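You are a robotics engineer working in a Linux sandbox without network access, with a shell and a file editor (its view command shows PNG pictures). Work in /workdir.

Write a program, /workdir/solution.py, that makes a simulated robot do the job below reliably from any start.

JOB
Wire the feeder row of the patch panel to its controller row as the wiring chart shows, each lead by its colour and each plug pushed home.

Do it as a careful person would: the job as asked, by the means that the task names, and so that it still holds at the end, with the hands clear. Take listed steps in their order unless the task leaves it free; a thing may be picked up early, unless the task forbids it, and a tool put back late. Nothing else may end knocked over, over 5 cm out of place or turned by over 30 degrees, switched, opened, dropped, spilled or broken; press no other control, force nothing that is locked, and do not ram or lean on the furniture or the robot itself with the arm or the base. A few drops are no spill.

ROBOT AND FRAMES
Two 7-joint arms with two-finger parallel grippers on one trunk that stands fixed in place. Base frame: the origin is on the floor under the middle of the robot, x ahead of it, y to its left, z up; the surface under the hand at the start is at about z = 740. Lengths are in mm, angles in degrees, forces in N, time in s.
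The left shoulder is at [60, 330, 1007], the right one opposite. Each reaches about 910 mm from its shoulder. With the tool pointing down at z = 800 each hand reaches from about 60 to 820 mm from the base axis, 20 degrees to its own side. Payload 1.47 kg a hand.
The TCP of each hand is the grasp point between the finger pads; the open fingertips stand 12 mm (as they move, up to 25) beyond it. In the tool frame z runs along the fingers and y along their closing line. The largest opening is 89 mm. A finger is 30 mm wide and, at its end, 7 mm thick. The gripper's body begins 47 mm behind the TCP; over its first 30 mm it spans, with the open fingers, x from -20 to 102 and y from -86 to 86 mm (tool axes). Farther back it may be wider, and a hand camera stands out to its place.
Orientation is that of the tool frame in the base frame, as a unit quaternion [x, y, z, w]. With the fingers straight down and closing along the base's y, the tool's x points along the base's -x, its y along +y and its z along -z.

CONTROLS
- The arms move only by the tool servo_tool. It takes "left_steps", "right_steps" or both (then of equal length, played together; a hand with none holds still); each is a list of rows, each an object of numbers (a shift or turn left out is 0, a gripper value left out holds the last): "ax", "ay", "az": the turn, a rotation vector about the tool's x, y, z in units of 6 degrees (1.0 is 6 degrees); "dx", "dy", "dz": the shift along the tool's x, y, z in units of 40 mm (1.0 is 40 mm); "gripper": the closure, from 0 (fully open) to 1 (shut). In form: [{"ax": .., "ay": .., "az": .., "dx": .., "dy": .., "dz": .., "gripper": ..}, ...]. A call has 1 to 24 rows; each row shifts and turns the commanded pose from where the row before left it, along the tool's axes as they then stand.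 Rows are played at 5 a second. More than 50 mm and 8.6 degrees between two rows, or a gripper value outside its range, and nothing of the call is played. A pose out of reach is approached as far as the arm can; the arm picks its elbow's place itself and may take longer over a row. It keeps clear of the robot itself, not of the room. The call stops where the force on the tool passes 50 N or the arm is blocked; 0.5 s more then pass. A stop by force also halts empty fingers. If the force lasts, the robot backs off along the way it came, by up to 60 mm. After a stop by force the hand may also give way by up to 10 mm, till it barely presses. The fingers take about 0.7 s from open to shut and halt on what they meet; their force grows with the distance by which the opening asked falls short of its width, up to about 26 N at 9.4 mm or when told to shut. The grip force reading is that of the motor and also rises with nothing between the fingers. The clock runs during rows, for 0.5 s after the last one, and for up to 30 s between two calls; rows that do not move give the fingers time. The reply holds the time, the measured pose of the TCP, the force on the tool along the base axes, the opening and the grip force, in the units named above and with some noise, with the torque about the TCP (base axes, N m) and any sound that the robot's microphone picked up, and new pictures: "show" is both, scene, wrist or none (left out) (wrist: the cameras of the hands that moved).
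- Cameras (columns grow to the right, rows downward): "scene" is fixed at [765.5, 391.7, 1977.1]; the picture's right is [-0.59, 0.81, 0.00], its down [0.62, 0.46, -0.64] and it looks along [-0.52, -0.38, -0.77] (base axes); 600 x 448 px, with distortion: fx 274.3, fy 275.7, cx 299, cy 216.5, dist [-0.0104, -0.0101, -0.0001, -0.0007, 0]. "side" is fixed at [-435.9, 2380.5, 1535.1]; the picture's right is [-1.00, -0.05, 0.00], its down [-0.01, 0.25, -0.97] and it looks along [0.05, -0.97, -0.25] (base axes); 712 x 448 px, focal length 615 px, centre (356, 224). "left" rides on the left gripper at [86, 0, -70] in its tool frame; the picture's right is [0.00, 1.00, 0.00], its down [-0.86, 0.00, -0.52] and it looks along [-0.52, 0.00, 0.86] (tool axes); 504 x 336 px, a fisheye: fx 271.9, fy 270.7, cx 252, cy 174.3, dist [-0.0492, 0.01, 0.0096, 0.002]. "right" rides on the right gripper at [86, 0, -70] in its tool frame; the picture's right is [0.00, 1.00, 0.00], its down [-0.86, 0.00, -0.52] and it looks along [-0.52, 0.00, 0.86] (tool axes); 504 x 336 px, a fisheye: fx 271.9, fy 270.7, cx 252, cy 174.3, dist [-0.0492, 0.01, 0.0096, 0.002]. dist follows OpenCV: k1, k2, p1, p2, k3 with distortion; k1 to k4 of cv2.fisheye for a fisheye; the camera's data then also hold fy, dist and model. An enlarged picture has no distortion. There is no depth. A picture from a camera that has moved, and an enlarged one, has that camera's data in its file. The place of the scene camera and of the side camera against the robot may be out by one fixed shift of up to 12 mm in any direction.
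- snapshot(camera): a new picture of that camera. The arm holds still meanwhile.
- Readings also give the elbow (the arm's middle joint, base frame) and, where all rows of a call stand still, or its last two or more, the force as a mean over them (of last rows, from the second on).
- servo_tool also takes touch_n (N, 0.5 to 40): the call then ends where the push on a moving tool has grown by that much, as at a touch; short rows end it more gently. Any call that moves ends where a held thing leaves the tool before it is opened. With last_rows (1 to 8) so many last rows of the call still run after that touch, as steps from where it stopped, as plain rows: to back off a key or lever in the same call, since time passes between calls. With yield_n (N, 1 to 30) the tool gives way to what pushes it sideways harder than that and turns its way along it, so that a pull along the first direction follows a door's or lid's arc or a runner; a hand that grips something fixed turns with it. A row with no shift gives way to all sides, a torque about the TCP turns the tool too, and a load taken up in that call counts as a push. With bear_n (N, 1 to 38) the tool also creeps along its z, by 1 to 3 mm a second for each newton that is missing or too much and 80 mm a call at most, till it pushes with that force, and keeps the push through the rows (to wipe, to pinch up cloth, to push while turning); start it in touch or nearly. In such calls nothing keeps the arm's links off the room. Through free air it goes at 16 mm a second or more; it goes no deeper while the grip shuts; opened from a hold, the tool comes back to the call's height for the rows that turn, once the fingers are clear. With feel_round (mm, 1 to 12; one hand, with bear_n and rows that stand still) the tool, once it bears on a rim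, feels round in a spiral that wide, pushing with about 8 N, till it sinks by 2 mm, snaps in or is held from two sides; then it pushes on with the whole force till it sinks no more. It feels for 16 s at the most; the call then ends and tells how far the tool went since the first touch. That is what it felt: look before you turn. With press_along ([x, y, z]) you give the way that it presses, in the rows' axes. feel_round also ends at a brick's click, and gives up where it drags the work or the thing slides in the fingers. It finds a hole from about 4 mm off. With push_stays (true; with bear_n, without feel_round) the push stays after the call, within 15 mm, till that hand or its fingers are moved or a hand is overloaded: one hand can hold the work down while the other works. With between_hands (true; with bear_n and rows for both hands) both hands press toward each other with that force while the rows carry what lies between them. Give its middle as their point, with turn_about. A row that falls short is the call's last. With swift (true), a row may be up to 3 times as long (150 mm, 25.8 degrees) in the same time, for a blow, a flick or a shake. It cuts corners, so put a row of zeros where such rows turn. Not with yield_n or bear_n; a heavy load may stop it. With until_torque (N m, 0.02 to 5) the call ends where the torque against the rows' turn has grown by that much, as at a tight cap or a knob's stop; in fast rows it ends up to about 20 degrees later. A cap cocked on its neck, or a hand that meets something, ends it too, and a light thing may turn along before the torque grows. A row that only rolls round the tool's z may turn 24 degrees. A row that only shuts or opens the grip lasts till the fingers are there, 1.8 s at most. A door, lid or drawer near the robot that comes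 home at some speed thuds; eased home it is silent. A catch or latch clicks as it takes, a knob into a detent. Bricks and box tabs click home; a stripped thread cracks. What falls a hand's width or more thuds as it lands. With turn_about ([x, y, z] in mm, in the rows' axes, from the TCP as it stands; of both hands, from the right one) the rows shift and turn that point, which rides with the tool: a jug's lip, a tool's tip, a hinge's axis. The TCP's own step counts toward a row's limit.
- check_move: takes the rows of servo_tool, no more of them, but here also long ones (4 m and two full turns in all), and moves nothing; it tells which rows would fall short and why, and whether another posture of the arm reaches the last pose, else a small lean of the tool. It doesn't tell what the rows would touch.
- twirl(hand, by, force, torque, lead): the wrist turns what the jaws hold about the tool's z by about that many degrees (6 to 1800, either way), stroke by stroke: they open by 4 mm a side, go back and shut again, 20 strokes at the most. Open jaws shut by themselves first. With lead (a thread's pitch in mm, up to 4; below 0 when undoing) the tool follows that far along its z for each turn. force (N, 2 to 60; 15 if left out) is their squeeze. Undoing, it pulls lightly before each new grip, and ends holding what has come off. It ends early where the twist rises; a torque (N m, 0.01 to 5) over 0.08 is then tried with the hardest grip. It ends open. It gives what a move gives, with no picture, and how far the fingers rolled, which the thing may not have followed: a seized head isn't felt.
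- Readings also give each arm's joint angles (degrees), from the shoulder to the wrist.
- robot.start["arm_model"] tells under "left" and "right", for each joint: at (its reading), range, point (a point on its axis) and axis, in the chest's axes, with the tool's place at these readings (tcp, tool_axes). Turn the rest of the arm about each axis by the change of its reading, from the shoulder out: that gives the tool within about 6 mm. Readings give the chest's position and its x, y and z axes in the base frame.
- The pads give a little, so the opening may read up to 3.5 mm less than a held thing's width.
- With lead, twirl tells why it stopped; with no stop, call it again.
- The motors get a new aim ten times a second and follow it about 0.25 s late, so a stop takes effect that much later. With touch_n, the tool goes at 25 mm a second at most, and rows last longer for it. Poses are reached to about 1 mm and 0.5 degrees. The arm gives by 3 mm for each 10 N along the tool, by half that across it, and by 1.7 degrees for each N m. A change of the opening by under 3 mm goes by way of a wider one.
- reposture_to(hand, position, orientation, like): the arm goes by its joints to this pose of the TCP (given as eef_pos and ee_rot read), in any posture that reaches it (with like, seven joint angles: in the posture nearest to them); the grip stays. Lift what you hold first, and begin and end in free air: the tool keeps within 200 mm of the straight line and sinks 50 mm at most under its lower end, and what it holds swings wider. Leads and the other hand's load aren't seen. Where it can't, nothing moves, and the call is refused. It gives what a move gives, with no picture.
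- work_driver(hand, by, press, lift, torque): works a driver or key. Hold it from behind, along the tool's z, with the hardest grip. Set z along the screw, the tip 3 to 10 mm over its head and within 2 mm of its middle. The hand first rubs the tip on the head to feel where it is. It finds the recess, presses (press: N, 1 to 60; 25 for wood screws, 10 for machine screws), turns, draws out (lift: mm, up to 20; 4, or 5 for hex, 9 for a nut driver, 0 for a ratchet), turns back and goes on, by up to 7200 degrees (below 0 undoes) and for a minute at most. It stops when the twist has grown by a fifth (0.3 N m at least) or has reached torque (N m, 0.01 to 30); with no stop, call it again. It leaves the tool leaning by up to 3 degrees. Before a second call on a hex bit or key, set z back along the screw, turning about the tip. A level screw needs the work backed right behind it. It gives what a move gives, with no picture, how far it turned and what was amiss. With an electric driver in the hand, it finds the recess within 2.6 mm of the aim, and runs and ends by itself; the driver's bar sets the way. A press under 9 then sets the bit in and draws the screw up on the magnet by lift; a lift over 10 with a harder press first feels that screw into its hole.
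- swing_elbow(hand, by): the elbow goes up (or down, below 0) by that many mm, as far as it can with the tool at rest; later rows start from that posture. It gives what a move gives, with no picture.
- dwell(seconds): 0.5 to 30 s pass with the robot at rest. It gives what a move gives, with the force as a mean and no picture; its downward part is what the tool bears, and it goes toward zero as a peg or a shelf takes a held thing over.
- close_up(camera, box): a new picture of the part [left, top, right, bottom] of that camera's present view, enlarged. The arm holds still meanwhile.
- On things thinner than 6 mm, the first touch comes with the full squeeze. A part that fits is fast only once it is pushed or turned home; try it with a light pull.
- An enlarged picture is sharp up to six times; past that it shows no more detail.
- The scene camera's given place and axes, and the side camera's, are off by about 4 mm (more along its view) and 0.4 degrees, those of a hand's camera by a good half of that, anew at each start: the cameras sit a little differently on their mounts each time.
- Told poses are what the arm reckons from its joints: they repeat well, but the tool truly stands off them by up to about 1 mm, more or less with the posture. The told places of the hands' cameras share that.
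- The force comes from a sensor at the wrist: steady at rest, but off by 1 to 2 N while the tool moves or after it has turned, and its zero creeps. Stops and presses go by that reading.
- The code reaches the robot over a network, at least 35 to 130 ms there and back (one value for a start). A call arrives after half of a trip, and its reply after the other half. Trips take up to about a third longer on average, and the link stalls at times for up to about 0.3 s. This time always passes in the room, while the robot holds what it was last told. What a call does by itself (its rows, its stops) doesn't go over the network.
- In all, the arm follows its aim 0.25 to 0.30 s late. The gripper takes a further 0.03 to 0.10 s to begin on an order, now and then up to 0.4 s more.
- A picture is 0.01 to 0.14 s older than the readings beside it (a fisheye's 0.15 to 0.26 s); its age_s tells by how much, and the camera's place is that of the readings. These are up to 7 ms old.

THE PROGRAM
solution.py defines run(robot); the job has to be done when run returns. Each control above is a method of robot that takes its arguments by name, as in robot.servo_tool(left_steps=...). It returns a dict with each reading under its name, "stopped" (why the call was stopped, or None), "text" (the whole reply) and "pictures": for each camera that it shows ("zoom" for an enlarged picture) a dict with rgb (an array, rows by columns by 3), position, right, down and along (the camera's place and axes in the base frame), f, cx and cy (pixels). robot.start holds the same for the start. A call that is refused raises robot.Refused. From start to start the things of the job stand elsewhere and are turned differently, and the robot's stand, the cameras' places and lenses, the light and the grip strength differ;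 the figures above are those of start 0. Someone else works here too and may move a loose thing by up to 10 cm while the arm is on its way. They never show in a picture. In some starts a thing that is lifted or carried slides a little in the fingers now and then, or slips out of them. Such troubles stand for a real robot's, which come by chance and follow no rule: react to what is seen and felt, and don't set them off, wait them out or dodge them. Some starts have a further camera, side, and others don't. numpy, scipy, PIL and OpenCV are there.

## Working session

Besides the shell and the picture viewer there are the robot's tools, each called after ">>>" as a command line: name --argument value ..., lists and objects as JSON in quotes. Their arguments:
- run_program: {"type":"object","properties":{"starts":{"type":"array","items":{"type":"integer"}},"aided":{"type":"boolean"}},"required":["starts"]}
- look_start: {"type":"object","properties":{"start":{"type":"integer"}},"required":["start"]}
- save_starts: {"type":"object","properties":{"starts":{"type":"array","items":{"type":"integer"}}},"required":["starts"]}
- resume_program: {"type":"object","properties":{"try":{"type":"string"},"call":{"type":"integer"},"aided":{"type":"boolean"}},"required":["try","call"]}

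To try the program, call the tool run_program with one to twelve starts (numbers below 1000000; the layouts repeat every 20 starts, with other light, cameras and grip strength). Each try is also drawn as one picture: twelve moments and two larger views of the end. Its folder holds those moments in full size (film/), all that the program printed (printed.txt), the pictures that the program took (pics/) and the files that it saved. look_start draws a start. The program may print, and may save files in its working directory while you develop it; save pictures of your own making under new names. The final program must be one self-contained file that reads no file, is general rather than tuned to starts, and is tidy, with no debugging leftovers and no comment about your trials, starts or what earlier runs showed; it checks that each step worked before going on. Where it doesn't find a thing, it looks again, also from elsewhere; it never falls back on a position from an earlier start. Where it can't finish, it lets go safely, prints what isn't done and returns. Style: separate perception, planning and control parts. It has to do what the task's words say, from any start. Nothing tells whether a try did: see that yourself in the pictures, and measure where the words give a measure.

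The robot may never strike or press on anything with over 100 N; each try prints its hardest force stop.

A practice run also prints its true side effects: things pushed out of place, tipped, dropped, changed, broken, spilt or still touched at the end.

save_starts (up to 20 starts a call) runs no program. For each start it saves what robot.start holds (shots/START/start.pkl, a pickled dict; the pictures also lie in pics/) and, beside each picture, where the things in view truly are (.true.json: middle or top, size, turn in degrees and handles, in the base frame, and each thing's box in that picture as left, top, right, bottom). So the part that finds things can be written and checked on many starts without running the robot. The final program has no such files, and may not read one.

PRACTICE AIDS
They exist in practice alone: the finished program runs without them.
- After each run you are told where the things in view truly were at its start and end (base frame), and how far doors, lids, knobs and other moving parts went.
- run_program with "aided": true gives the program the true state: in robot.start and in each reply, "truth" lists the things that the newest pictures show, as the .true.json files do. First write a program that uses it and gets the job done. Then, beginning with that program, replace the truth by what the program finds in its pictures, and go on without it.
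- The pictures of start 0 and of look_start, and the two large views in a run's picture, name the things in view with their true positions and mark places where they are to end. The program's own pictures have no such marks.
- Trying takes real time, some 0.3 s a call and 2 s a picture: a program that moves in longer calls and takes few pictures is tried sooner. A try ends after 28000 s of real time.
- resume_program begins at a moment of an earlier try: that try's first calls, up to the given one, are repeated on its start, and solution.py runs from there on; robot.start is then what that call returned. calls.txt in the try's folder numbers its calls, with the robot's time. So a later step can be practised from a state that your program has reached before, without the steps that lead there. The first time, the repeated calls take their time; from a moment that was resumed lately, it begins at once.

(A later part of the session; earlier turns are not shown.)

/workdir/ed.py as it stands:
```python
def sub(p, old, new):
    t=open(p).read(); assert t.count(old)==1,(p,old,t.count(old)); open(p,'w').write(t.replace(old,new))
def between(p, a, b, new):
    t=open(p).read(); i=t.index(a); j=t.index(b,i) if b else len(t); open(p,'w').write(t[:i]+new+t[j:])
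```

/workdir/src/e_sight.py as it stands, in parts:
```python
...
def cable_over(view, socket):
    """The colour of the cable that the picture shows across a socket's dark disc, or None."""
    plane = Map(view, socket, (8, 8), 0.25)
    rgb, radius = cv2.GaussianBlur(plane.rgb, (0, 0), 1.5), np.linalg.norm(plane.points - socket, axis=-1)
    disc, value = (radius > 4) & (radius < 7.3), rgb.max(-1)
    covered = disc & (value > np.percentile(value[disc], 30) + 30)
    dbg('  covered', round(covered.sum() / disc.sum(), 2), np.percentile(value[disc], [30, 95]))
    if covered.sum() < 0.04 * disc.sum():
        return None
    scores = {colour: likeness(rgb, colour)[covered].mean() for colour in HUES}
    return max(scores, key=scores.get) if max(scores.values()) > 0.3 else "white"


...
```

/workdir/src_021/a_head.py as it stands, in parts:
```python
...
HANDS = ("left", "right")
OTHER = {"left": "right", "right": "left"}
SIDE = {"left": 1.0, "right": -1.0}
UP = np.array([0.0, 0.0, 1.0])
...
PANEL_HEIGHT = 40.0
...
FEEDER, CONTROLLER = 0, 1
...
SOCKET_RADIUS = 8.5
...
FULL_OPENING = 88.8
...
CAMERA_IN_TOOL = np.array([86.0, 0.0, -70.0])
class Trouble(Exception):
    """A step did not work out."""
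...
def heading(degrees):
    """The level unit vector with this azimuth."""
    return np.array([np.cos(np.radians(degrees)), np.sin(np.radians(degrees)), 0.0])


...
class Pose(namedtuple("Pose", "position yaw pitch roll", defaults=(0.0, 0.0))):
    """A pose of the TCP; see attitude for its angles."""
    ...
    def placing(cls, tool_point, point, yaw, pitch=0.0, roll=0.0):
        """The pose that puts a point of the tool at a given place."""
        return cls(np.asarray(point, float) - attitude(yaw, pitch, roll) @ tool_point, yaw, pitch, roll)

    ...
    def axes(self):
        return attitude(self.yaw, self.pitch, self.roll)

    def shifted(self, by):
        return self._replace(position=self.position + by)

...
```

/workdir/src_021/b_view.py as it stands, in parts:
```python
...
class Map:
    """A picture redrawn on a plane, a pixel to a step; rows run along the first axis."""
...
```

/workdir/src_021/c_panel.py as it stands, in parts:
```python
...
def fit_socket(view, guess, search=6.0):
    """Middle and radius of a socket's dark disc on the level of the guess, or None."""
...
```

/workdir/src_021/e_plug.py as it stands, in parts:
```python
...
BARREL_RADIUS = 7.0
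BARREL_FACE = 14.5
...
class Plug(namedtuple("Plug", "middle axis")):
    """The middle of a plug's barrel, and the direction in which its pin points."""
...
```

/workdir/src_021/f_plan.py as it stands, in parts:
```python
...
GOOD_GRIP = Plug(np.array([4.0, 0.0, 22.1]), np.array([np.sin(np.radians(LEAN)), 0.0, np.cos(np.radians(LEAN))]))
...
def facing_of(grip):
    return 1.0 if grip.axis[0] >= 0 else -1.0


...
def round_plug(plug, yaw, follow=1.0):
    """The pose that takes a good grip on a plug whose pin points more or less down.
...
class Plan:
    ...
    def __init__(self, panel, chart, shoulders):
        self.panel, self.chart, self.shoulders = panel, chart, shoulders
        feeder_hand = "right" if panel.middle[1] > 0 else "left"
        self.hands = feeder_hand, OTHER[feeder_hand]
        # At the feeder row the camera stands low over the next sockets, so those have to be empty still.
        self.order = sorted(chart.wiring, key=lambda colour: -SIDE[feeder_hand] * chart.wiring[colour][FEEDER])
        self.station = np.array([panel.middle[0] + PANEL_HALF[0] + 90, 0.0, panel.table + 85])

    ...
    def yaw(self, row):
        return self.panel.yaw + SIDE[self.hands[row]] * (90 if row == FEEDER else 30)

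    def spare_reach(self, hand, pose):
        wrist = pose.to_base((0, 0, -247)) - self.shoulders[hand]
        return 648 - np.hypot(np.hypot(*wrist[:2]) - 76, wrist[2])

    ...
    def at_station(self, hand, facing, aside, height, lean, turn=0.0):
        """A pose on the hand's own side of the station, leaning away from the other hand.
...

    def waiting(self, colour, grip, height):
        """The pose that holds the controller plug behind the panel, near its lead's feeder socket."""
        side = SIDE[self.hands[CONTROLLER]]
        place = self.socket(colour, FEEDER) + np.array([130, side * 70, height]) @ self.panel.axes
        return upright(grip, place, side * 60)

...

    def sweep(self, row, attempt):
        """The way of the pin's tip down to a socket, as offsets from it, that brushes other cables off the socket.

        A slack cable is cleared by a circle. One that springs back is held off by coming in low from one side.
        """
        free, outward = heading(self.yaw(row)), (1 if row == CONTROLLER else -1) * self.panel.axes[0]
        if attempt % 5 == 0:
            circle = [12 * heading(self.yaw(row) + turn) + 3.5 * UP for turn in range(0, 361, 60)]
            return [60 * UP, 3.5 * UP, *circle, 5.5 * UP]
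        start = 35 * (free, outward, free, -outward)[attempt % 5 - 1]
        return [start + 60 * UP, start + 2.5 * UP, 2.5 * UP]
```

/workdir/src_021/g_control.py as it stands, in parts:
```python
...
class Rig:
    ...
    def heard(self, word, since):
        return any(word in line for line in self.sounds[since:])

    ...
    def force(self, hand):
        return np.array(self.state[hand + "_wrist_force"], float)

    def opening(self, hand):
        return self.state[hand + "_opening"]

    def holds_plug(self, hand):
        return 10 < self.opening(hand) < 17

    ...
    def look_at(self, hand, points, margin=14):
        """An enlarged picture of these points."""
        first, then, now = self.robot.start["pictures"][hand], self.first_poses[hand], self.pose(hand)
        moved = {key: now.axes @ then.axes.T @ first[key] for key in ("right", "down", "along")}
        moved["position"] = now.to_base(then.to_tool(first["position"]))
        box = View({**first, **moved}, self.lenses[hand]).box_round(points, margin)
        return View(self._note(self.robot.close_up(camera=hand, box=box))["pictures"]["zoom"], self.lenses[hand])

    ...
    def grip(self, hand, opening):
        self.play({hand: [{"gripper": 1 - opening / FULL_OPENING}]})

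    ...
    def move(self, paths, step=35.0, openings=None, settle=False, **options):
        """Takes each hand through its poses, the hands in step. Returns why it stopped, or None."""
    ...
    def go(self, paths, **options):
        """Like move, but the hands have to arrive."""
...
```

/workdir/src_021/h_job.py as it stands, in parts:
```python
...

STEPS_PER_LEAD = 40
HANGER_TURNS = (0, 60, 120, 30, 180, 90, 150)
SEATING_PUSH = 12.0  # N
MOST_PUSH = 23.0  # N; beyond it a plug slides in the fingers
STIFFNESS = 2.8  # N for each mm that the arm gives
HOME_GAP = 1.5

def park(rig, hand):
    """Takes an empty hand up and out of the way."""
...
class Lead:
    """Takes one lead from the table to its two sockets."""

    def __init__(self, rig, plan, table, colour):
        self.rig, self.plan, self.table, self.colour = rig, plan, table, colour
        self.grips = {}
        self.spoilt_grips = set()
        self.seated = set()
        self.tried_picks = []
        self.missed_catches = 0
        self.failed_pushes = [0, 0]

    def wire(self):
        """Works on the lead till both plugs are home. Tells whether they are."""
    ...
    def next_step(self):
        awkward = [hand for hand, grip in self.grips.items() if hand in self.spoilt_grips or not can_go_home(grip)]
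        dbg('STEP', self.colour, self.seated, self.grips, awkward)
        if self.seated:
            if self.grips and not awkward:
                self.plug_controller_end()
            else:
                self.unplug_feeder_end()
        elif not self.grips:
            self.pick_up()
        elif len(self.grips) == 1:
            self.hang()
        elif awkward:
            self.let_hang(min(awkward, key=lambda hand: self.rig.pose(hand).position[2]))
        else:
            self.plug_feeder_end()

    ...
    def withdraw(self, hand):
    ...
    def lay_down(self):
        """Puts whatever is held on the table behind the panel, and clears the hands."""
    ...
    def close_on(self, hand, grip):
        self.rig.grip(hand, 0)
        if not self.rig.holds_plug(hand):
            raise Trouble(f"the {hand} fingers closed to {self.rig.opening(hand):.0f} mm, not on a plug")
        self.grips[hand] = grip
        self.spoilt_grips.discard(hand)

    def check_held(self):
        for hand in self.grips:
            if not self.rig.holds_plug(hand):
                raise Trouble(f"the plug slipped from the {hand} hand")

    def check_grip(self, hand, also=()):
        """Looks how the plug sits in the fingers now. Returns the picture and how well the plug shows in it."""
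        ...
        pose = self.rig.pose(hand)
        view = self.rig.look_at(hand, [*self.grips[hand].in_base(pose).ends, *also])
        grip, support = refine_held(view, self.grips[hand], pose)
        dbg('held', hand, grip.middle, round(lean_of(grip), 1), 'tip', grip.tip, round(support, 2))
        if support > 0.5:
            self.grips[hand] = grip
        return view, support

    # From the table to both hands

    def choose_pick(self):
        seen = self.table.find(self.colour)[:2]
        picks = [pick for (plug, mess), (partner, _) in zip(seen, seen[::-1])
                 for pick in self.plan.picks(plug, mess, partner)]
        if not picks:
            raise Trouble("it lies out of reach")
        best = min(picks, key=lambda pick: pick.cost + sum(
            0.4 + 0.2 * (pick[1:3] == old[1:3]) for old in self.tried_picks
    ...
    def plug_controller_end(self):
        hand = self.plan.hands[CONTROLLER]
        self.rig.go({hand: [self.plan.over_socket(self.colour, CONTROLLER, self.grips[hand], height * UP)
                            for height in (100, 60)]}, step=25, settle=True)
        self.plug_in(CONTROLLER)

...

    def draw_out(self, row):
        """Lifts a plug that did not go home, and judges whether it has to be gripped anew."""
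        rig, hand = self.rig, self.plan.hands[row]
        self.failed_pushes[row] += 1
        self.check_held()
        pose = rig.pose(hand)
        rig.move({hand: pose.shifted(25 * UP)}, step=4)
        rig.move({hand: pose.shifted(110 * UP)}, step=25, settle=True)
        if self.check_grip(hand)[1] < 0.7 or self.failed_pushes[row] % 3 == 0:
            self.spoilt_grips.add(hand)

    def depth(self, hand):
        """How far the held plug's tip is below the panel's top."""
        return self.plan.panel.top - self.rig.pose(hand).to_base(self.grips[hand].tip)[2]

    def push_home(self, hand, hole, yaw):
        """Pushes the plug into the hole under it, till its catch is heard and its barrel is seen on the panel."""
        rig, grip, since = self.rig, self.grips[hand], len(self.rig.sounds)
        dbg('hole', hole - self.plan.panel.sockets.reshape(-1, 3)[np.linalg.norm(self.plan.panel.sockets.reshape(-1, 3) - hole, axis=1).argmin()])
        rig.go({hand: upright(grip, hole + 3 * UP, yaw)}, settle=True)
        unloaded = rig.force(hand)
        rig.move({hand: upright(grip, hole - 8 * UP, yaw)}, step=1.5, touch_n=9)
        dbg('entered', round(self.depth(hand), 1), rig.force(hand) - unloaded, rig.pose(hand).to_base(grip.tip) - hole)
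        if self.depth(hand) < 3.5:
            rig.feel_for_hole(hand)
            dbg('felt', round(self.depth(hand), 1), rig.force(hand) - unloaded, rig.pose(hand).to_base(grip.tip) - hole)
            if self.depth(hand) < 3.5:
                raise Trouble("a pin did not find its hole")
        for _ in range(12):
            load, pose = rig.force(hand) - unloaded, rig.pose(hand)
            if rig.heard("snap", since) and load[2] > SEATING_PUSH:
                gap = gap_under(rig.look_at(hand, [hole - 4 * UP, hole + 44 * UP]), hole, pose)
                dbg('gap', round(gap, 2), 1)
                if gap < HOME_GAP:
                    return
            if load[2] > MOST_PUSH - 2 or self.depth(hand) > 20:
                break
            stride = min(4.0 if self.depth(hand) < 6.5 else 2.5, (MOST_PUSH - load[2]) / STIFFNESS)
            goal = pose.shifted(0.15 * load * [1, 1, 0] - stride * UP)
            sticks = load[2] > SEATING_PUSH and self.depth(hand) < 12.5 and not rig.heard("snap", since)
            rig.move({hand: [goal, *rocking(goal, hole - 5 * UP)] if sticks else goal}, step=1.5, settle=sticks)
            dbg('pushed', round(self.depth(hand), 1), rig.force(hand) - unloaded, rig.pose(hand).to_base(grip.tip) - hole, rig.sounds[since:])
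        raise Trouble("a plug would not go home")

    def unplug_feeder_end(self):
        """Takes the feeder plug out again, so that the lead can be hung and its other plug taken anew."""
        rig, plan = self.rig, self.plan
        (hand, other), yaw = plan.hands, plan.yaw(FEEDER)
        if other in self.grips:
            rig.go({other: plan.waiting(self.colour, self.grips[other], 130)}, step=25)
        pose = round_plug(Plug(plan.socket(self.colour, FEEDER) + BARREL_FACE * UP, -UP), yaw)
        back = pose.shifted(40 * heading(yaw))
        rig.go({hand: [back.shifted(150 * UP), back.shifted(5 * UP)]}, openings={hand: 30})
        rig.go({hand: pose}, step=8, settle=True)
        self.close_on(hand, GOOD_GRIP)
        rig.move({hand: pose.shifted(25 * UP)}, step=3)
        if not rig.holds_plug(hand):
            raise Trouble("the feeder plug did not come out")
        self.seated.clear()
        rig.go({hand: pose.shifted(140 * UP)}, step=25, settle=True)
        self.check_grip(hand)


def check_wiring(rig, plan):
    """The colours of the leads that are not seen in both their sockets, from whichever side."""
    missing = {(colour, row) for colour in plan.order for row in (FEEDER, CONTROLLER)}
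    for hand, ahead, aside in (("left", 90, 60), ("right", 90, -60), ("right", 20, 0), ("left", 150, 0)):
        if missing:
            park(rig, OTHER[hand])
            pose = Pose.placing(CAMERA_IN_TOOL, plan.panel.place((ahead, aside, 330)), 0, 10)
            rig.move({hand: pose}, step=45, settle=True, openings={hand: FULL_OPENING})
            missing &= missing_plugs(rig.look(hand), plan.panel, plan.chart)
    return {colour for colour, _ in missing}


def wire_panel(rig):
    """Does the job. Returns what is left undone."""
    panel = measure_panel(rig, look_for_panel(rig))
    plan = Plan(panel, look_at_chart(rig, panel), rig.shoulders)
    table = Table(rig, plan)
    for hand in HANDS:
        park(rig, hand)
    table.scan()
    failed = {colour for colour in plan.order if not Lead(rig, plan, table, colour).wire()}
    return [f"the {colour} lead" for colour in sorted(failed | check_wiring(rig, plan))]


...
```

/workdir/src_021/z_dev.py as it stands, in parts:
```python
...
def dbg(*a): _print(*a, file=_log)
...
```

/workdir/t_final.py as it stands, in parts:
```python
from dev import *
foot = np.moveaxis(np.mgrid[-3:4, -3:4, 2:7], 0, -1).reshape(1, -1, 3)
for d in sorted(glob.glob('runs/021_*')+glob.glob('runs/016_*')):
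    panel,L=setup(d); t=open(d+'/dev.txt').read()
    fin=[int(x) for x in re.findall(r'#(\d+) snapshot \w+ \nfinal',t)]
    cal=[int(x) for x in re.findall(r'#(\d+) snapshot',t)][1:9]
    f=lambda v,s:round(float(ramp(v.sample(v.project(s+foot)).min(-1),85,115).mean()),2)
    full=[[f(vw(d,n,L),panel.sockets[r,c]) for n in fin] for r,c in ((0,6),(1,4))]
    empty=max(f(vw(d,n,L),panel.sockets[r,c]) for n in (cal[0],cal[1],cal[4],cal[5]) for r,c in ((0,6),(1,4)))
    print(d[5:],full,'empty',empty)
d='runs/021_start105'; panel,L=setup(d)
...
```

View /workdir/v/a.png

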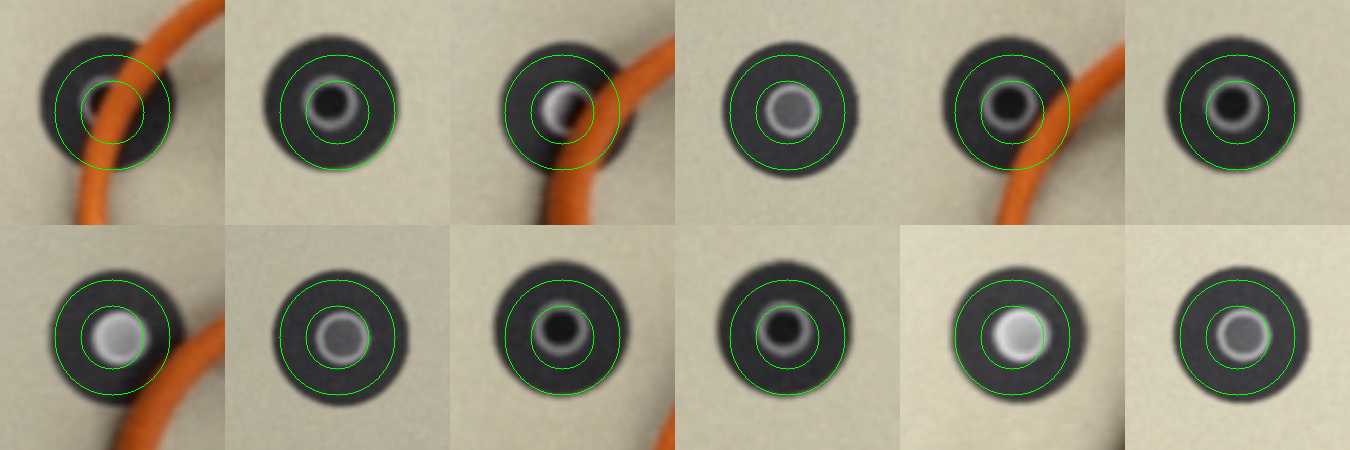

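```bash
cd /workdir && python3 - <<'E'
from ed import *
sub('src/e_sight.py','''    plane = Map(view, socket, (8, 8), 0.25)
    rgb, radius = cv2.GaussianBlur(plane.rgb, (0, 0), 1.5), np.linalg.norm(plane.points - socket, axis=-1)
    disc, value = (radius > 4) & (radius < 7.3), rgb.max(-1)
''','''    middle, _ = fit_socket(view, socket) or (socket, SOCKET_RADIUS)
    plane = Map(view, middle, (8, 8), 0.25)
    rgb, radius = cv2.GaussianBlur(plane.rgb, (0, 0), 1.5), np.linalg.norm(plane.points - middle, axis=-1)
    disc, value = (radius > 4.5) & (radius < 7.4), rgb.max(-1)
''')
sub('src/f_plan.py','''    def waiting(self, colour, grip, height):''','''    def socket_views(self, socket):
        """Poses that look down on a socket, so that only a low cable can lie across it in all their pictures."""
        return [Pose.placing(CAMERA_IN_TOOL, socket + 290 * UP + 78 * heading(turn), 0, 12) for turn in (0, 105, -105)]

    def on_seated(self, colour, row, yaw):
        """The pose that closes on a plug in its socket."""
        return round_plug(Plug(self.socket(colour, row) + BARREL_FACE * UP, -UP), yaw)

    def winding(self, colour, socket):
        """The poses that turn a seated controller plug so that its cable curls away from a socket."""
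        hand, pivot = self.hands[CONTROLLER], self.socket(colour, CONTROLLER)
        way = -np.sign(np.cross(self.socket(colour, FEEDER) - pivot, socket - pivot)[2])
        yaws = self.panel.yaw + 15 * SIDE[hand] + way * np.linspace(-30, 30, 11)
        poses = [self.on_seated(colour, CONTROLLER, yaw) for yaw in yaws]
        return [pose for pose in poses if self.spare_reach(hand, pose) > 20] or poses

    def waiting(self, colour, grip, height):''')

sub('src/h_job.py','HOME_GAP = 1.5','MOST_WANDER = 3.5\nHOME_GAP = 0.9')
sub('src/h_job.py','''    def __init__(self, rig, plan, table, colour):
        self.rig, self.plan, self.table, self.colour = rig, plan, table, colour
''','''    def __init__(self, rig, plan, table, colour, wired):
        self.rig, self.plan, self.table, self.colour, self.wired = rig, plan, table, colour, wired
''')
sub('src/h_job.py','''        self.failed_pushes = [0, 0]
''','''        self.failed_pushes = [0, 0]
        self.windings = 0
''')
sub('src/h_job.py','''        if self.seated:
            if self.grips and not awkward:
                self.plug_controller_end()
''','''        if not self.grips:
            self.free_sockets()
        if self.seated:
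            if self.grips and not awkward:
                self.plug_controller_end()
''')
sub('src/h_job.py','''    # From the table to both hands
''','''    def reach_for_seated(self, hand, pose):
        back = pose.shifted(40 * heading(pose.yaw))
        self.rig.go({hand: [back.shifted(150 * UP), back.shifted(5 * UP)]}, openings={hand: 28})
        self.rig.go({hand: pose}, step=8, settle=True)

    # Freeing the sockets

    def obstacle(self, socket):
        """The colour of a cable that lies low across a socket, or None."""
        rig, hand, seen = self.rig, self.plan.hands[CONTROLLER], []
        park(rig, OTHER[hand])
        for pose in self.plan.socket_views(socket):
            rig.move({hand: pose}, step=45, settle=True, openings={hand: FULL_OPENING})
            seen.append(cable_over(rig.look_at(hand, [socket]), socket))
            if seen[-1] is None:
                return None
        dbg('OBSTACLE', seen)
        return max(seen, key=seen.count)

    def free_sockets(self):
        """Draws the loops of wired leads off this lead's sockets, where a plug would pinch them."""
        for row in {FEEDER, CONTROLLER} - self.seated:
            socket = self.plan.socket(self.colour, row)
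            while self.wired and self.windings < MOST_WINDINGS and (colour := self.obstacle(socket)) in self.wired:
                self.windings += 1
                self.wind(self.plan.winding(colour, socket))

    def wind(self, stroke):
        """Turns a controller plug in its socket by two strokes."""
        rig, hand = self.rig, self.plan.hands[CONTROLLER]
        self.reach_for_seated(hand, stroke[0])
        for count in range(2):
            if count:
                rig.go({hand: stroke[::-1]}, settle=True)
            rig.grip(hand, 0)
            if not rig.holds_plug(hand):
                raise Trouble("a plug that was to be turned was not gripped")
            rig.go({hand: stroke}, settle=True)
            rig.grip(hand, 26)
        self.withdraw(hand)

    # From the table to both hands
''')
sub('src/h_job.py','STEPS_PER_LEAD = 40\n','STEPS_PER_LEAD = 40\nMOST_WINDINGS = 4\n')
between('src/h_job.py','    def draw_out','    def depth','''    def draw_out(self, row):
        """Lifts a plug that did not go home, and judges whether it has to be gripped anew."""
        rig, hand = self.rig, self.plan.hands[row]
        self.failed_pushes[row] += 1
        self.check_held()
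        pose, before = rig.pose(hand), self.grips[hand]
        rig.move({hand: pose.shifted(25 * UP)}, step=4)
        rig.move({hand: pose.shifted(110 * UP)}, step=25, settle=True)
        _, support = self.check_grip(hand)
        if self.failed_pushes[row] % 3 == 0:
            self.lay_down()
        elif support < 0.75 or np.linalg.norm(self.grips[hand].tip - before.tip) > 4:
            self.spoilt_grips.add(hand)

''')
sub('src/h_job.py','''        for _ in range(12):
            load, pose = rig.force(hand) - unloaded, rig.pose(hand)
            if rig.heard("snap", since) and load[2] > SEATING_PUSH:
''','''        entry = rig.pose(hand).position
        for _ in range(12):
            load, pose, caught = rig.force(hand) - unloaded, rig.pose(hand), rig.heard("snap", since)
            if caught and load[2] > SEATING_PUSH:
''')
sub('src/h_job.py','''            if load[2] > MOST_PUSH - 2 or self.depth(hand) > 20:
''','''            topples = not caught and np.linalg.norm((pose.position - entry)[:2]) > MOST_WANDER
            if topples or load[2] > MOST_PUSH - 2 or self.depth(hand) > 20:
''')
sub('src/h_job.py','self.depth(hand) < 12.5 and not rig.heard("snap", since)','self.depth(hand) < 12.5 and not caught')
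between('src/h_job.py','    def unplug_feeder_end','def check_wiring','''    def unplug_feeder_end(self):
        """Takes the feeder plug out again, so that the lead can be hung and its other plug taken anew."""
        rig, plan = self.rig, self.plan
        (hand, other), pose = plan.hands, plan.on_seated(self.colour, FEEDER, plan.yaw(FEEDER))
        if other in self.grips and rig.move({other: plan.waiting(self.colour, self.grips[other], 70)}, step=5, touch_n=6):
            self.withdraw(other)
        if not self.grips:
            park(rig, other)
        self.reach_for_seated(hand, pose)
        try:
            self.close_on(hand, GOOD_GRIP)
        except Trouble:
            if rig.opening(hand) < BARREL_RADIUS:
                self.seated.clear()
            raise
        rig.move({hand: pose.shifted(25 * UP)}, step=3)
        if not rig.holds_plug(hand):
            raise Trouble("the feeder plug did not come out")
        self.seated.clear()
        rig.go({hand: pose.shifted(140 * UP)}, step=25, settle=True)
        self.check_grip(hand)


''')
sub('src/h_job.py','''    failed = {colour for colour in plan.order if not Lead(rig, plan, table, colour).wire()}
    return [f"the {colour} lead" for colour in sorted(failed | check_wiring(rig, plan))]
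''','''    wired = set()
    for colour in plan.order:
        if Lead(rig, plan, table, colour, wired).wire():
            wired.add(colour)
    wired -= check_wiring(rig, plan)
    return [f"the {colour} lead" for colour in plan.order if colour not in wired]
''')
E
python3 t_final.py | tail -22; sed -n '/def lay_down/,/def close_on/p' src/h_job.py; python3 --version
```

```text
021_start118 [[1.0, 0.47], [1.0, 0.86]] empty 0.03
021_start119 [[0.4, 0.12, 1.0], [0.15, 0.03, 0.94]] empty 0.02
  covered 0.28 [ 44.18 189.82]
  covered 0.0 [47.13 50.2 ]
  covered 0.0 [39.49 43.81]
runs/022_start105/pics/448_zoom.png ['orange', None, None]
  covered 0.27 [ 46.34 191.96]
  covered 0.0 [46.91 50.26]
  covered 0.0 [39.38 44.1 ]
runs/022_start105/pics/462_zoom.png ['orange', None, None]
  covered 0.0 [46.05 49.37]
  covered 0.0 [46.68 49.47]
  covered 0.0 [39.41 43.98]
runs/022_start105/pics/477_zoom.png [None, None, None]
  covered 0.0 [47.84 51.9 ]
  covered 0.0 [49.29 52.61]
  covered 0.0 [41.26 46.23]
runs/022_start105/pics/492_zoom.png [None, None, None]
  covered 0.0 [48.96 53.5 ]
  covered 0.0 [50.59 53.97]
  covered 0.0 [42.26 47.03]
runs/022_start105/pics/511_zoom.png [None, None, None]
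    def lay_down(self):
        """Puts whatever is held on the table behind the panel, and clears the hands."""
        rig, plan = self.rig, self.plan
        if self.grips:
            paths = {}
            for hand, grip in self.grips.items():
                if self.seated:
                    paths[hand] = [plan.waiting(self.colour, grip, height) for height in (100, 5 - PANEL_HEIGHT)]
                else:
                    paths[hand] = [plan.at_station(hand, facing_of(grip), 100, height, 0) for height in (190, -35)]
            rig.move({hand: path[0] for hand, path in paths.items()}, step=20)
            rig.move({hand: path[1] for hand, path in paths.items()}, step=5, touch_n=6)
        for hand in HANDS:
            self.withdraw(hand)

    def close_on(self, hand, grip):
Python 3.13.15
```

```bash
cd /workdir && python3 - <<'E'
from ed import *
between('src/h_job.py','    def lay_down','    def close_on','''    def lay_down(self):
        """Puts whatever is held on the table behind the panel, and clears the hands."""
        if self.grips:
            paths = {hand: self.plan.way_down(self.colour, hand, grip, bool(self.seated))
                     for hand, grip in self.grips.items()}
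            if not self.seated:
                self.rig.move({hand: path.pop(0) for hand, path in paths.items()}, step=20)
            self.rig.move(paths, step=5, touch_n=6)
        for hand in HANDS:
            self.withdraw(hand)

''')
sub('src/f_plan.py','''    def sweep(self, row, attempt):''','''    def way_down(self, colour, hand, grip, tethered):
        """The poses that set a plug down behind the panel; tethered tells that its lead's other plug is seated."""
        if tethered:
            return [self.waiting(colour, grip, height) for height in (70, 5 - PANEL_HEIGHT)]
        return [self.at_station(hand, facing_of(grip), 80, height, 0) for height in (150, -35)]

    def sweep(self, row, attempt):''')
sub('src/h_job.py','''                self.wind(self.plan.winding(colour, socket))
''','''                self.wind(self.plan.winding(colour, socket))
        park(self.rig, self.plan.hands[CONTROLLER])
''')
sub('src/h_job.py','''        if not self.grips:
            park(rig, other)
        self.reach_for_seated''','''        self.reach_for_seated''')
sub('src/h_job.py','''        rig.go({hand: pose.shifted(140 * UP)}, step=25, settle=True)
        self.check_grip(hand)
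''','''        path = [pose.shifted(140 * UP)]
        if other not in self.grips:
            path.append(path[0].shifted(130 * plan.panel.axes[0]))
        rig.go({hand: path}, step=25, settle=True)
        self.check_grip(hand)
''')
E
cat > src/x_force2.py <<'E'
def _once(self, key, places):
    done = self.__dict__.setdefault('_done', set())
    if key in done or abs(self.plan.panel.middle[0] - 425) > 15 or self.plan.order.index(self.colour) not in places: return False
    done.add(key); dbg('FORCE', key); return True
_push = Lead.push_home
def push_home(self, hand, hole, yaw):
    row = self.plan.hands.index(hand)
    if row == FEEDER and _once(self, 'lay both', (2, 5)) or row == CONTROLLER and _once(self, 'lay one', (3, 6)):
        self.failed_pushes[row] = 2
        raise Trouble('forced')
    if row == CONTROLLER and _once(self, 'spoilt', (1, 4)):
        self.spoilt_grips.add(hand)
        raise Trouble('forced')
    _push(self, hand, hole, yaw)
Lead.push_home = push_home
E
./mk.sh src/x_force2.py
```

```text
1665 solution.py
```

>>> run_program --starts '[205,212,213,219,208,202,207,210]'

```text
start 205: the program ran to its end; ended at 904 s after 597 calls; force stops 0; side effects: none; picture: runs/023_start205/film.png
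truly, at the start (base frame, mm): red lead middle [452.0, 6.0, 743.0]; red plug middle [468.0, -81.0, 747.0], turned 177.0 degrees; red plug middle [428.0, -79.0, 747.0], turned 177.0 degrees; blue lead middle [394.0, 336.0, 743.0]; blue plug middle [309.0, 361.0, 747.0], turned 61.0 degrees; blue plug middle [329.0, 395.0, 747.0], turned 61.0 degrees; yellow lead middle [486.0, -89.0, 743.0]; yellow plug middle [504.0, -165.0, 747.0], turned -163.0 degrees; yellow plug middle [466.0, -177.0, 747.0], turned -163.0 degrees; green lead middle [505.0, 220.0, 743.0]; green plug middle [453.0, 292.0, 747.0], turned 23.0 degrees; green plug middle [490.0, 307.0, 747.0], turned 23.0 degrees; white lead middle [430.0, 219.0, 743.0]; white plug middle [484.0, 154.0, 747.0], turned -146.0 degrees; white plug middle [450.0, 131.0, 747.0], turned -146.0 degrees; orange lead middle [427.0, -127.0, 751.0]
truly, at the end (base frame, mm): red lead middle [303.0, 240.0, 865.0]; red plug middle [358.0, 245.0, 791.0], turned -77.0 degrees; red plug middle [292.0, 200.0, 791.0], turned -174.0 degrees; blue lead middle [328.0, 262.0, 827.0]; blue plug middle [358.0, 200.0, 791.0], turned -61.0 degrees; blue plug middle [292.0, 245.0, 791.0], turned -166.0 degrees; yellow lead middle [300.0, 129.0, 843.0]; yellow plug middle [358.0, 155.0, 791.0], turned -60.0 degrees; yellow plug middle [292.0, 65.0, 791.0], turned 122.0 degrees; green lead middle [328.0, 173.0, 829.0]; green plug middle [358.0, 110.0, 791.0], turned -64.0 degrees; green plug middle [292.0, 155.0, 791.0], turned -164.0 degrees; white lead middle [299.0, 47.0, 849.0]; white plug middle [358.0, 65.0, 791.0], turned -71.0 degrees; white plug middle [292.0, -25.0, 791.0], turned -171.0 degrees; orange lead middle [321.0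, 56.0, 808.0]
all leads are plugged home

start 212: the program ran to its end; ended at 870 s after 544 calls; force stops 0; side effects: none; picture: runs/023_start212/film.png
truly, at the start (base frame, mm): red lead middle [472.0, -219.0, 743.0]; red plug middle [491.0, -305.0, 747.0], turned 179.0 degrees; red plug middle [451.0, -305.0, 747.0], turned 180.0 degrees; blue lead middle [397.0, 199.0, 743.0]; blue plug middle [309.0, 187.0, 747.0], turned 80.0 degrees; blue plug middle [316.0, 226.0, 747.0], turned 80.0 degrees; yellow lead middle [589.0, -184.0, 743.0]; yellow plug middle [581.0, -273.0, 747.0], turned 158.0 degrees; yellow plug middle [544.0, -257.0, 747.0], turned 158.0 degrees; green lead middle [498.0, 102.0, 743.0]; green plug middle [439.0, 167.0, 747.0], turned 29.0 degrees; green plug middle [474.0, 187.0, 747.0], turned 29.0 degrees; white lead middle [438.0, 3.0, 743.0]; white plug middle [475.0, -78.0, 747.0], turned -168.0 degrees; white plug middle [436.0, -86.0, 747.0], turned -168.0 degrees; orange lead middle [366.0, -256.0, 743.0]
truly, at the end (base frame, mm): red lead middle [327.0, 33.0, 831.0]; red plug middle [292.0, 50.0, 791.0], turned -13.0 degrees; red plug middle [358.0, 95.0, 791.0], turned -122.0 degrees; blue lead middle [304.0, 52.0, 864.0]; blue plug middle [292.0, 95.0, 791.0], turned 1.0 degrees; blue plug middle [358.0, 50.0, 791.0], turned -94.0 degrees; yellow lead middle [339.0, -72.0, 826.0]; yellow plug middle [292.0, -85.0, 791.0], turned -10.0 degrees; yellow plug middle [358.0, 5.0, 791.0], turned -111.0 degrees; green lead middle [303.0, -33.0, 865.0]; green plug middle [292.0, 5.0, 791.0], turned -4.0 degrees; green plug middle [358.0, -40.0, 791.0], turned -107.0 degrees; white lead middle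 [352.0, -160.0, 816.0]; white plug middle [292.0, -175.0, 792.0], turned -12.0 degrees; white plug middle [358.0, -85.0, 791.0], turned -112.0 degrees; orange lead middle [296.0, -109.0, 848.0]
all leads are plugged home

start 213: the program ran to its end; ended at 1051 s after 662 calls; force stops 0; side effects: none; picture: runs/023_start213/film.png
truly, at the start (base frame, mm): red lead middle [471.0, -207.0, 743.0]; red plug middle [511.0, -275.0, 747.0], turned -147.0 degrees; red plug middle [478.0, -297.0, 747.0], turned -147.0 degrees; blue lead middle [387.0, 162.0, 743.0]; blue plug middle [304.0, 191.0, 747.0], turned 58.0 degrees; blue plug middle [325.0, 225.0, 747.0], turned 58.0 degrees; yellow lead middle [627.0, -266.0, 743.0]; yellow plug middle [645.0, -352.0, 747.0], turned 178.0 degrees; yellow plug middle [605.0, -351.0, 747.0], turned 178.0 degrees; green lead middle [533.0, 44.0, 744.0]; green plug middle [491.0, 121.0, 747.0], turned 16.0 degrees; green plug middle [530.0, 132.0, 747.0], turned 14.0 degrees; white lead middle [556.0, 42.0, 745.0]; white plug middle [526.0, -40.0, 747.0], turned 152.0 degrees; white plug middle [495.0, -22.0, 747.0], turned 148.0 degrees; orange lead middle [407.0, -314.0, 743.0]
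truly, at the end (base frame, mm): red lead middle [369.0, -13.0, 840.0]; red plug middle [342.0, 0.0, 791.0], turned -57.0 degrees; red plug middle [408.0, 45.0, 791.0], turned -153.0 degrees; blue lead middle [351.0, 3.0, 862.0]; blue plug middle [342.0, 45.0, 791.0], turned 1.0 degrees; blue plug middle [408.0, 0.0, 791.0], turned -105.0 degrees; yellow lead middle [386.0, -122.0, 825.0]; yellow plug middle [342.0, -135.0, 791.0], turned -16.0 degrees; yellow plug middle [408.0, -45.0, 791.0], turned -111.0 degrees; green lead middle [351.0, -86.0, 863.0]; green plug middle [342.0, -45.0, 791.0], turned -3.0 degrees; green plug middle [408.0, -90.0, 791.0], turned -105.0 degrees; white lead middle [385.0, -210.0, 812.0]; white plug middle [342.0, -225.0, 791.0], turned -8.0 degrees; white plug middle [408.0, -135.0, 791.0], turned -129.0 degrees; orange lead middle [344.0, -162.0, 836.0]
all leads are plugged home

start 219: the program ran to its end; ended at 843 s after 568 calls; force stops 0; side effects: none; picture: runs/023_start219/film.png
truly, at the start (base frame, mm): red lead middle [448.0, -237.0, 743.0]; red plug middle [486.0, -316.0, 747.0], turned -167.0 degrees; red plug middle [447.0, -325.0, 747.0], turned -167.0 degrees; blue lead middle [343.0, 124.0, 743.0]; blue plug middle [254.0, 135.0, 747.0], turned 60.0 degrees; blue plug middle [274.0, 169.0, 747.0], turned 60.0 degrees; yellow lead middle [578.0, -259.0, 743.0]; yellow plug middle [570.0, -347.0, 747.0], turned 161.0 degrees; yellow plug middle [532.0, -334.0, 747.0], turned 161.0 degrees; green lead middle [460.0, 78.0, 743.0]; green plug middle [446.0, 166.0, 747.0], turned -4.0 degrees; green plug middle [486.0, 163.0, 747.0], turned -4.0 degrees; white lead middle [512.0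, -70.0, 744.0]; white plug middle [528.0, -157.0, 747.0], turned 178.0 degrees; white plug middle [488.0, -155.0, 747.0], turned 178.0 degrees; orange lead middle [408.0, -403.0, 743.0]
truly, at the end (base frame, mm): red lead middle [326.0, -17.0, 830.0]; red plug middle [292.0, 0.0, 791.0], turned -13.0 degrees; red plug middle [358.0, 45.0, 791.0], turned -128.0 degrees; blue lead middle [306.0, -3.0, 860.0]; blue plug middle [292.0, 45.0, 791.0], turned 11.0 degrees; blue plug middle [358.0, 0.0, 791.0], turned -83.0 degrees; yellow lead middle [337.0, -123.0, 826.0]; yellow plug middle [292.0, -135.0, 791.0], turned -14.0 degrees; yellow plug middle [358.0, -45.0, 791.0], turned -111.0 degrees; green lead middle [302.0, -84.0, 865.0]; green plug middle [292.0, -45.0, 791.0], turned -4.0 degrees; green plug middle [358.0, -90.0, 791.0], turned -106.0 degrees; white lead middle [350.0, -209.0, 815.0]; white plug middle [292.0, -225.0, 791.0], turned -11.0 degrees; white plug middle [358.0, -135.0, 791.0], turned -121.0 degrees; orange lead middle [295.0, -162.0, 839.0]
all leads are plugged home

start 208: the program ran to its end; ended at 856 s after 562 calls; force stops 0; side effects: none; picture: runs/023_start208/film.png
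truly, at the start (base frame, mm): red lead middle [413.0, -124.0, 745.0]; red plug middle [482.0, -178.0, 747.0], turned -141.0 degrees; red plug middle [451.0, -203.0, 747.0], turned -142.0 degrees; blue lead middle [479.0, 352.0, 743.0]; blue plug middle [395.0, 327.0, 747.0], turned 94.0 degrees; blue plug middle [392.0, 367.0, 747.0], turned 94.0 degrees; yellow lead middle [459.0, 22.0, 743.0]; yellow plug middle [470.0, -65.0, 747.0], turned 174.0 degrees; yellow plug middle [430.0, -61.0, 747.0], turned 174.0 degrees; green lead middle [488.0, 233.0, 753.0]; green plug middle [464.0, 294.0, 747.0], turned -4.0 degrees; green plug middle [503.0, 291.0, 747.0], turned -4.0 degrees; white lead middle [500.0, 261.0, 745.0]; white plug middle [536.0, 180.0, 747.0], turned -169.0 degrees; white plug middle [496.0, 172.0, 747.0], turned -170.0 degrees; orange lead middle [379.0, -176.0, 746.0]
truly, at the end (base frame, mm): red lead middle [301.0, 241.0, 864.0]; red plug middle [358.0, 245.0, 791.0], turned -78.0 degrees; red plug middle [292.0, 200.0, 791.0], turned -172.0 degrees; blue lead middle [328.0, 262.0, 824.0]; blue plug middle [358.0, 200.0, 791.0], turned -62.0 degrees; blue plug middle [292.0, 245.0, 791.0], turned -164.0 degrees; yellow lead middle [298.0, 125.0, 859.0]; yellow plug middle [358.0, 155.0, 791.0], turned -74.0 degrees; yellow plug middle [292.0, 65.0, 791.0], turned -179.0 degrees; green lead middle [312.0, 160.0, 830.0]; green plug middle [358.0, 110.0, 791.0], turned -38.0 degrees; green plug middle [292.0, 155.0, 791.0], turned -157.0 degrees; white lead middle [302.0, 43.0, 847.0]; white plug middle [358.0, 65.0, 791.0], turned 26.0 degrees; white plug middle [292.0, -25.0, 791.0], turned 5.0 degrees; orange lead middle [322.0,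 70.0, 824.0]
all leads are plugged home

start 202: the program ran to its end; ended at 1558 s after 980 calls; force stops 0; side effects: none; picture: runs/023_start202/film.png
truly, at the start (base frame, mm): red lead middle [550.0, -317.0, 743.0]; red plug middle [569.0, -404.0, 747.0], turned 180.0 degrees; red plug middle [529.0, -403.0, 747.0], turned 180.0 degrees; blue lead middle [486.0, 221.0, 745.0]; blue plug middle [421.0, 209.0, 747.0], turned 117.0 degrees; blue plug middle [403.0, 244.0, 747.0], turned 117.0 degrees; yellow lead middle [607.0, -228.0, 743.0]; yellow plug middle [658.0, -300.0, 747.0], turned -159.0 degrees; yellow plug middle [620.0, -315.0, 747.0], turned -159.0 degrees; green lead middle [514.0, 155.0, 743.0]; green plug middle [511.0, 243.0, 747.0], turned -11.0 degrees; green plug middle [550.0, 235.0, 747.0], turned -11.0 degrees; white lead middle [557.0, -50.0, 743.0]; white plug middle [620.0, -111.0, 747.0], turned -147.0 degrees; white plug middle [586.0, -133.0, 747.0], turned -147.0 degrees; orange lead middle [484.0, -366.0, 743.0]
truly, at the end (base frame, mm): red lead middle [435.0, -17.0, 827.0]; red plug middle [392.0, 0.0, 791.0], turned 61.0 degrees; red plug middle [458.0, 45.0, 791.0], turned -146.0 degrees; blue lead middle [400.0, -11.0, 840.0]; blue plug middle [392.0, 45.0, 791.0], turned -13.0 degrees; blue plug middle [458.0, 0.0, 791.0], turned -23.0 degrees; yellow lead middle [440.0, -119.0, 822.0]; yellow plug middle [392.0, -135.0, 791.0], turned 52.0 degrees; yellow plug middle [458.0, -45.0, 791.0], turned -144.0 degrees; green lead middle [402.0, -96.0, 837.0]; green plug middle [392.0, -45.0, 791.0], turned 8.0 degrees; green plug middle [458.0, -90.0, 791.0], turned 169.0 degrees; white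 lead middle [433.0, -207.0, 813.0]; white plug middle [392.0, -225.0, 791.0], turned -9.0 degrees; white plug middle [458.0, -135.0, 791.0], turned -127.0 degrees; orange lead middle [412.0, -171.0, 832.0]
all leads are plugged home

start 207: the program ran to its end; ended at 1670 s after 1016 calls; force stops 0; side effects: none; picture: runs/023_start207/film.png
truly, at the start (base frame, mm): red lead middle [606.0, -168.0, 743.0]; red plug middle [608.0, -259.0, 747.0], turned 149.0 degrees; red plug middle [574.0, -238.0, 747.0], turned 149.0 degrees; blue lead middle [470.0, 305.0, 743.0]; blue plug middle [390.0, 329.0, 747.0], turned 57.0 degrees; blue plug middle [403.0, 367.0, 747.0], turned 59.0 degrees; yellow lead middle [632.0, -50.0, 743.0]; yellow plug middle [665.0, -132.0, 747.0], turned -171.0 degrees; yellow plug middle [626.0, -138.0, 747.0], turned -171.0 degrees; green lead middle [588.0, 124.0, 743.0]; green plug middle [554.0, 206.0, 747.0], turned 10.0 degrees; green plug middle [594.0, 212.0, 747.0], turned 10.0 degrees; white lead middle [614.0, 119.0, 743.0]; white plug middle [610.0, 31.0, 747.0], turned 165.0 degrees; white plug middle [571.0, 42.0, 747.0], turned 165.0 degrees; orange lead middle [533.0, -170.0, 743.0]
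truly, at the end (base frame, mm): red lead middle [402.0, 197.0, 836.0]; red plug middle [458.0, 195.0, 791.0], turned 20.0 degrees; red plug middle [392.0, 150.0, 791.0], turned -169.0 degrees; blue lead middle [426.0, 211.0, 825.0]; blue plug middle [458.0, 150.0, 791.0], turned -54.0 degrees; blue plug middle [392.0, 195.0, 791.0], turned -167.0 degrees; yellow lead middle [395.0, 81.0, 839.0]; yellow plug middle [458.0, 105.0, 791.0], turned -4.0 degrees; yellow plug middle [392.0, 15.0, 791.0], turned -168.0 degrees; green lead middle [434.0, 119.0, 830.0]; green plug middle [458.0, 60.0, 791.0], turned -33.0 degrees; green plug middle [392.0, 105.0, 791.0], turned 127.0 degrees; white lead middle [410.0, -8.0, 832.0]; white plug middle [458.0, 15.0, 791.0], turned 149.0 degrees; white plug middle [392.0, -75.0, 791.0], turned 8.0 degrees; orange lead middle [442.0, 44.0, 818.0]
all leads are plugged home

start 210: the program ran to its end; ended at 1513 s after 966 calls; force stops 0; side effects: none; picture: runs/023_start210/film.png
truly, at the start (base frame, mm): red lead middle [529.0, -102.0, 743.0]; red plug middle [575.0, -174.0, 747.0], turned -154.0 degrees; red plug middle [540.0, -191.0, 747.0], turned -154.0 degrees; blue lead middle [493.0, 339.0, 743.0]; blue plug middle [412.0, 307.0, 747.0], turned 99.0 degrees; blue plug middle [406.0, 347.0, 747.0], turned 99.0 degrees; yellow lead middle [649.0, -180.0, 743.0]; yellow plug middle [705.0, -248.0, 747.0], turned -154.0 degrees; yellow plug middle [669.0, -266.0, 747.0], turned -154.0 degrees; green lead middle [529.0, 206.0, 743.0]; green plug middle [543.0, 295.0, 747.0], turned -30.0 degrees; green plug middle [577.0, 275.0, 747.0], turned -30.0 degrees; white lead middle [546.0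, 50.0, 743.0]; white plug middle [586.0, -29.0, 747.0], turned -166.0 degrees; white plug middle [547.0, -38.0, 747.0], turned -166.0 degrees; orange lead middle [470.0, -274.0, 743.0]
truly, at the end (base frame, mm): red lead middle [403.0, 155.0, 834.0]; red plug middle [458.0, 145.0, 791.0], turned -9.0 degrees; red plug middle [392.0, 100.0, 791.0], turned 167.0 degrees; blue lead middle [427.0, 161.0, 824.0]; blue plug middle [458.0, 100.0, 791.0], turned -64.0 degrees; blue plug middle [392.0, 145.0, 791.0], turned -166.0 degrees; yellow lead middle [392.0, 34.0, 838.0]; yellow plug middle [458.0, 55.0, 791.0], turned -71.0 degrees; yellow plug middle [392.0, -35.0, 791.0], turned -168.0 degrees; green lead middle [434.0, 69.0, 830.0]; green plug middle [458.0, 10.0, 791.0], turned -28.0 degrees; green plug middle [392.0, 55.0, 791.0], turned 142.0 degrees; white lead middle [403.0, -49.0, 839.0]; white plug middle [458.0, -35.0, 791.0], turned -167.0 degrees; white plug middle [392.0, -125.0, 791.0], turned 170.0 degrees; orange lead middle [442.0, -8.0, 817.0]
all leads are plugged home
```

```bash
cd /workdir; for d in runs/023_*; do echo == $d; grep "^>>\|OBSTACLE\|FORCE" $d/dev.txt | cut -c1-110; grep -c "^felt" $d/dev.txt; grep "^gap" $d/dev.txt | awk '{printf "%s ",$2}'; echo; grep "covered" $d/dev.txt | awk '{printf "%s ",$2}'; echo; grep -h "heard" $d/dev.txt | grep -v "^pushed" | grep -o "heard: [a-z ]*" | sort | uniq -c | tr '\n' ' '; echo; done
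```

```text
== runs/023_start202
FORCE spoilt
>> purple lead: forced
>> purple lead: its free plug was not seen hanging
FORCE lay both
>> yellow lead: forced
>> yellow lead: its free plug was not seen hanging
FORCE lay one
>> orange lead: forced
OBSTACLE ['orange', 'yellow', 'orange']
FORCE spoilt
>> green lead: forced
>> green lead: its free plug hangs at a bad slant
FORCE lay both
>> red lead: forced
>> red lead: its free plug was not seen hanging
FORCE lay one
>> blue lead: forced
>> all leads are plugged home
6
-0.11 -0.01 -0.14 -0.12 0.28 -0.36 0.09 -0.13 -0.83 0.03 -0.39 -0.35 0.01 0.29 -0.01 -0.75 -0.62 -1.03 
0.0 0.35 0.0 0.0 0.0 0.0 0.0 0.0 0.0 0.39 0.08 0.3 0.0 0.0 0.0 0.0 0.0 0.0 0.0 0.0 0.0 
      4 heard: pop      18 heard: snap 
== runs/023_start205
>> orange lead: the left fingers closed to 0 mm, not on a plug
>> orange lead: the left fingers closed to 0 mm, not on a plug
>> yellow lead: the left fingers closed to 0 mm, not on a plug
OBSTACLE ['orange', 'orange', 'orange']
>> all leads are plugged home
1
-1.01 -0.5 -0.97 -0.15 -1.32 0.09 -0.22 0.01 -0.29 0.03 -0.16 -1.09 -0.3 0.2 
0.0 0.0 0.0 0.0 0.0 0.0 0.0 0.0 0.37 0.39 0.33 0.0 0.0 0.0 0.0 
     14 heard: snap 
== runs/023_start207
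FORCE spoilt
>> red lead: forced
>> red lead: its free plug hangs at a bad slant
FORCE lay both
>> green lead: forced
>> green lead: its free plug was not seen hanging
FORCE lay one
>> orange lead: forced
FORCE spoilt
>> yellow lead: forced
>> yellow lead: its free plug hangs at a bad slant
FORCE lay both
>> purple lead: forced
>> purple lead: a plug would not go home
OBSTACLE ['orange', 'purple', 'orange']
>> white lead: the left arm fell short
OBSTACLE ['orange', 'purple', 'orange']
>> white lead: the left arm fell short
OBSTACLE ['orange', 'purple', 'orange']
>> white lead: the left arm fell short
OBSTACLE ['orange', 'purple', 'orange']
>> white lead: the left arm fell short
FORCE lay one
>> white lead: forced
>> white lead: its free plug was not seen hanging
>> white lead: its free plug was not seen hanging
>> all leads are plugged home
5
0.09 -0.17 -0.42 -0.51 -0.26 0.14 -0.29 -0.05 0.18 -0.04 0.32 -0.35 -0.04 0.09 -0.18 0.1 -0.08 -0.21 
0.0 0.0 0.0 0.0 0.0 0.0 0.0 0.0 0.0 0.0 0.0 0.0 0.0 0.0 0.0 0.0 0.28 0.08 0.29 0.0 0.28 0.08 0.3 0.0 0.27 0.06 0.29 0.0 0.27 0.07 0.29 
      4 heard: pop      18 heard: snap 
== runs/023_start208
>> green lead: the right fingers closed to 0 mm, not on a plug
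>> all leads are plugged home
4
-0.77 0.02 -0.33 -0.58 -0.87 -0.28 -0.09 -0.62 -0.15 -0.06 -0.34 -0.0 -0.03 0.19 
0.0 0.0 0.0 0.0 0.0 0.0 0.48 0.2 0.0 0.0 0.0 0.0 0.0 0.0 
     14 heard: snap 
== runs/023_start210
FORCE spoilt
>> red lead: forced
>> red lead: its free plug was not seen hanging
FORCE lay both
>> green lead: forced
>> green lead: its free plug was not seen hanging
FORCE lay one
>> orange lead: forced
FORCE spoilt
>> yellow lead: forced
FORCE lay both
>> purple lead: forced
>> purple lead: its free plug hangs at a bad slant
OBSTACLE ['purple', 'purple', 'orange']
>> white lead: the left arm fell short
OBSTACLE ['purple', 'purple', 'orange']
>> white lead: the left arm fell short
OBSTACLE ['purple', 'purple', 'orange']
>> white lead: the left arm fell short
OBSTACLE ['purple', 'purple', 'orange']
>> white lead: the left arm fell short
FORCE lay one
>> white lead: forced
>> all leads are plugged home
2
-0.73 -0.18 0.21 -0.12 -0.32 -0.34 0.19 -0.13 0.09 -0.15 0.08 0.24 -0.56 -0.34 -0.86 -0.3 -0.08 0.26 
0.0 0.0 0.0 0.0 0.0 0.0 0.0 0.0 0.0 0.0 0.0 0.0 0.0 0.0 0.0 0.0 0.44 0.27 0.25 0.0 0.44 0.28 0.25 0.0 0.44 0.28 0.23 0.0 0.45 0.28 0.25 
      4 heard: pop      18 heard: snap 
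== runs/023_start212
>> all leads are plugged home
6
0.01 -0.04 -0.11 -1.14 -0.05 -0.42 -0.08 -0.52 -0.96 0.04 -1.0 0.27 -0.14 -1.23 
0.0 0.31 0.0 0.0 0.0 0.0 0.0 0.0 0.0 0.0 0.0 0.0 0.0 
     14 heard: snap 
== runs/023_start213
>> purple lead: a plug would not go home
>> purple lead: a plug would not go home
>> purple lead: its free plug was not seen hanging
>> purple lead: its free plug was not seen hanging
>> all leads are plugged home
9
-0.19 -0.44 -0.12 -0.27 -0.31 -0.19 -0.09 -0.3 -0.13 -0.02 -0.96 -0.42 -0.98 -0.07 -1.12 
0.0 0.3 0.0 0.0 0.0 0.0 0.0 0.0 0.0 0.0 0.0 0.0 0.0 
      1 heard: pop      15 heard: snap 
== runs/023_start219
>> all leads are plugged home
4
-0.33 -0.16 -0.62 -0.85 -0.16 -0.04 -1.01 0.11 -0.57 -1.08 -0.98 -0.5 -1.08 -0.36 
0.0 0.36 0.0 0.0 0.0 0.0 0.0 0.0 0.0 0.0 0.0 0.0 0.0 
     14 heard: snap 
```

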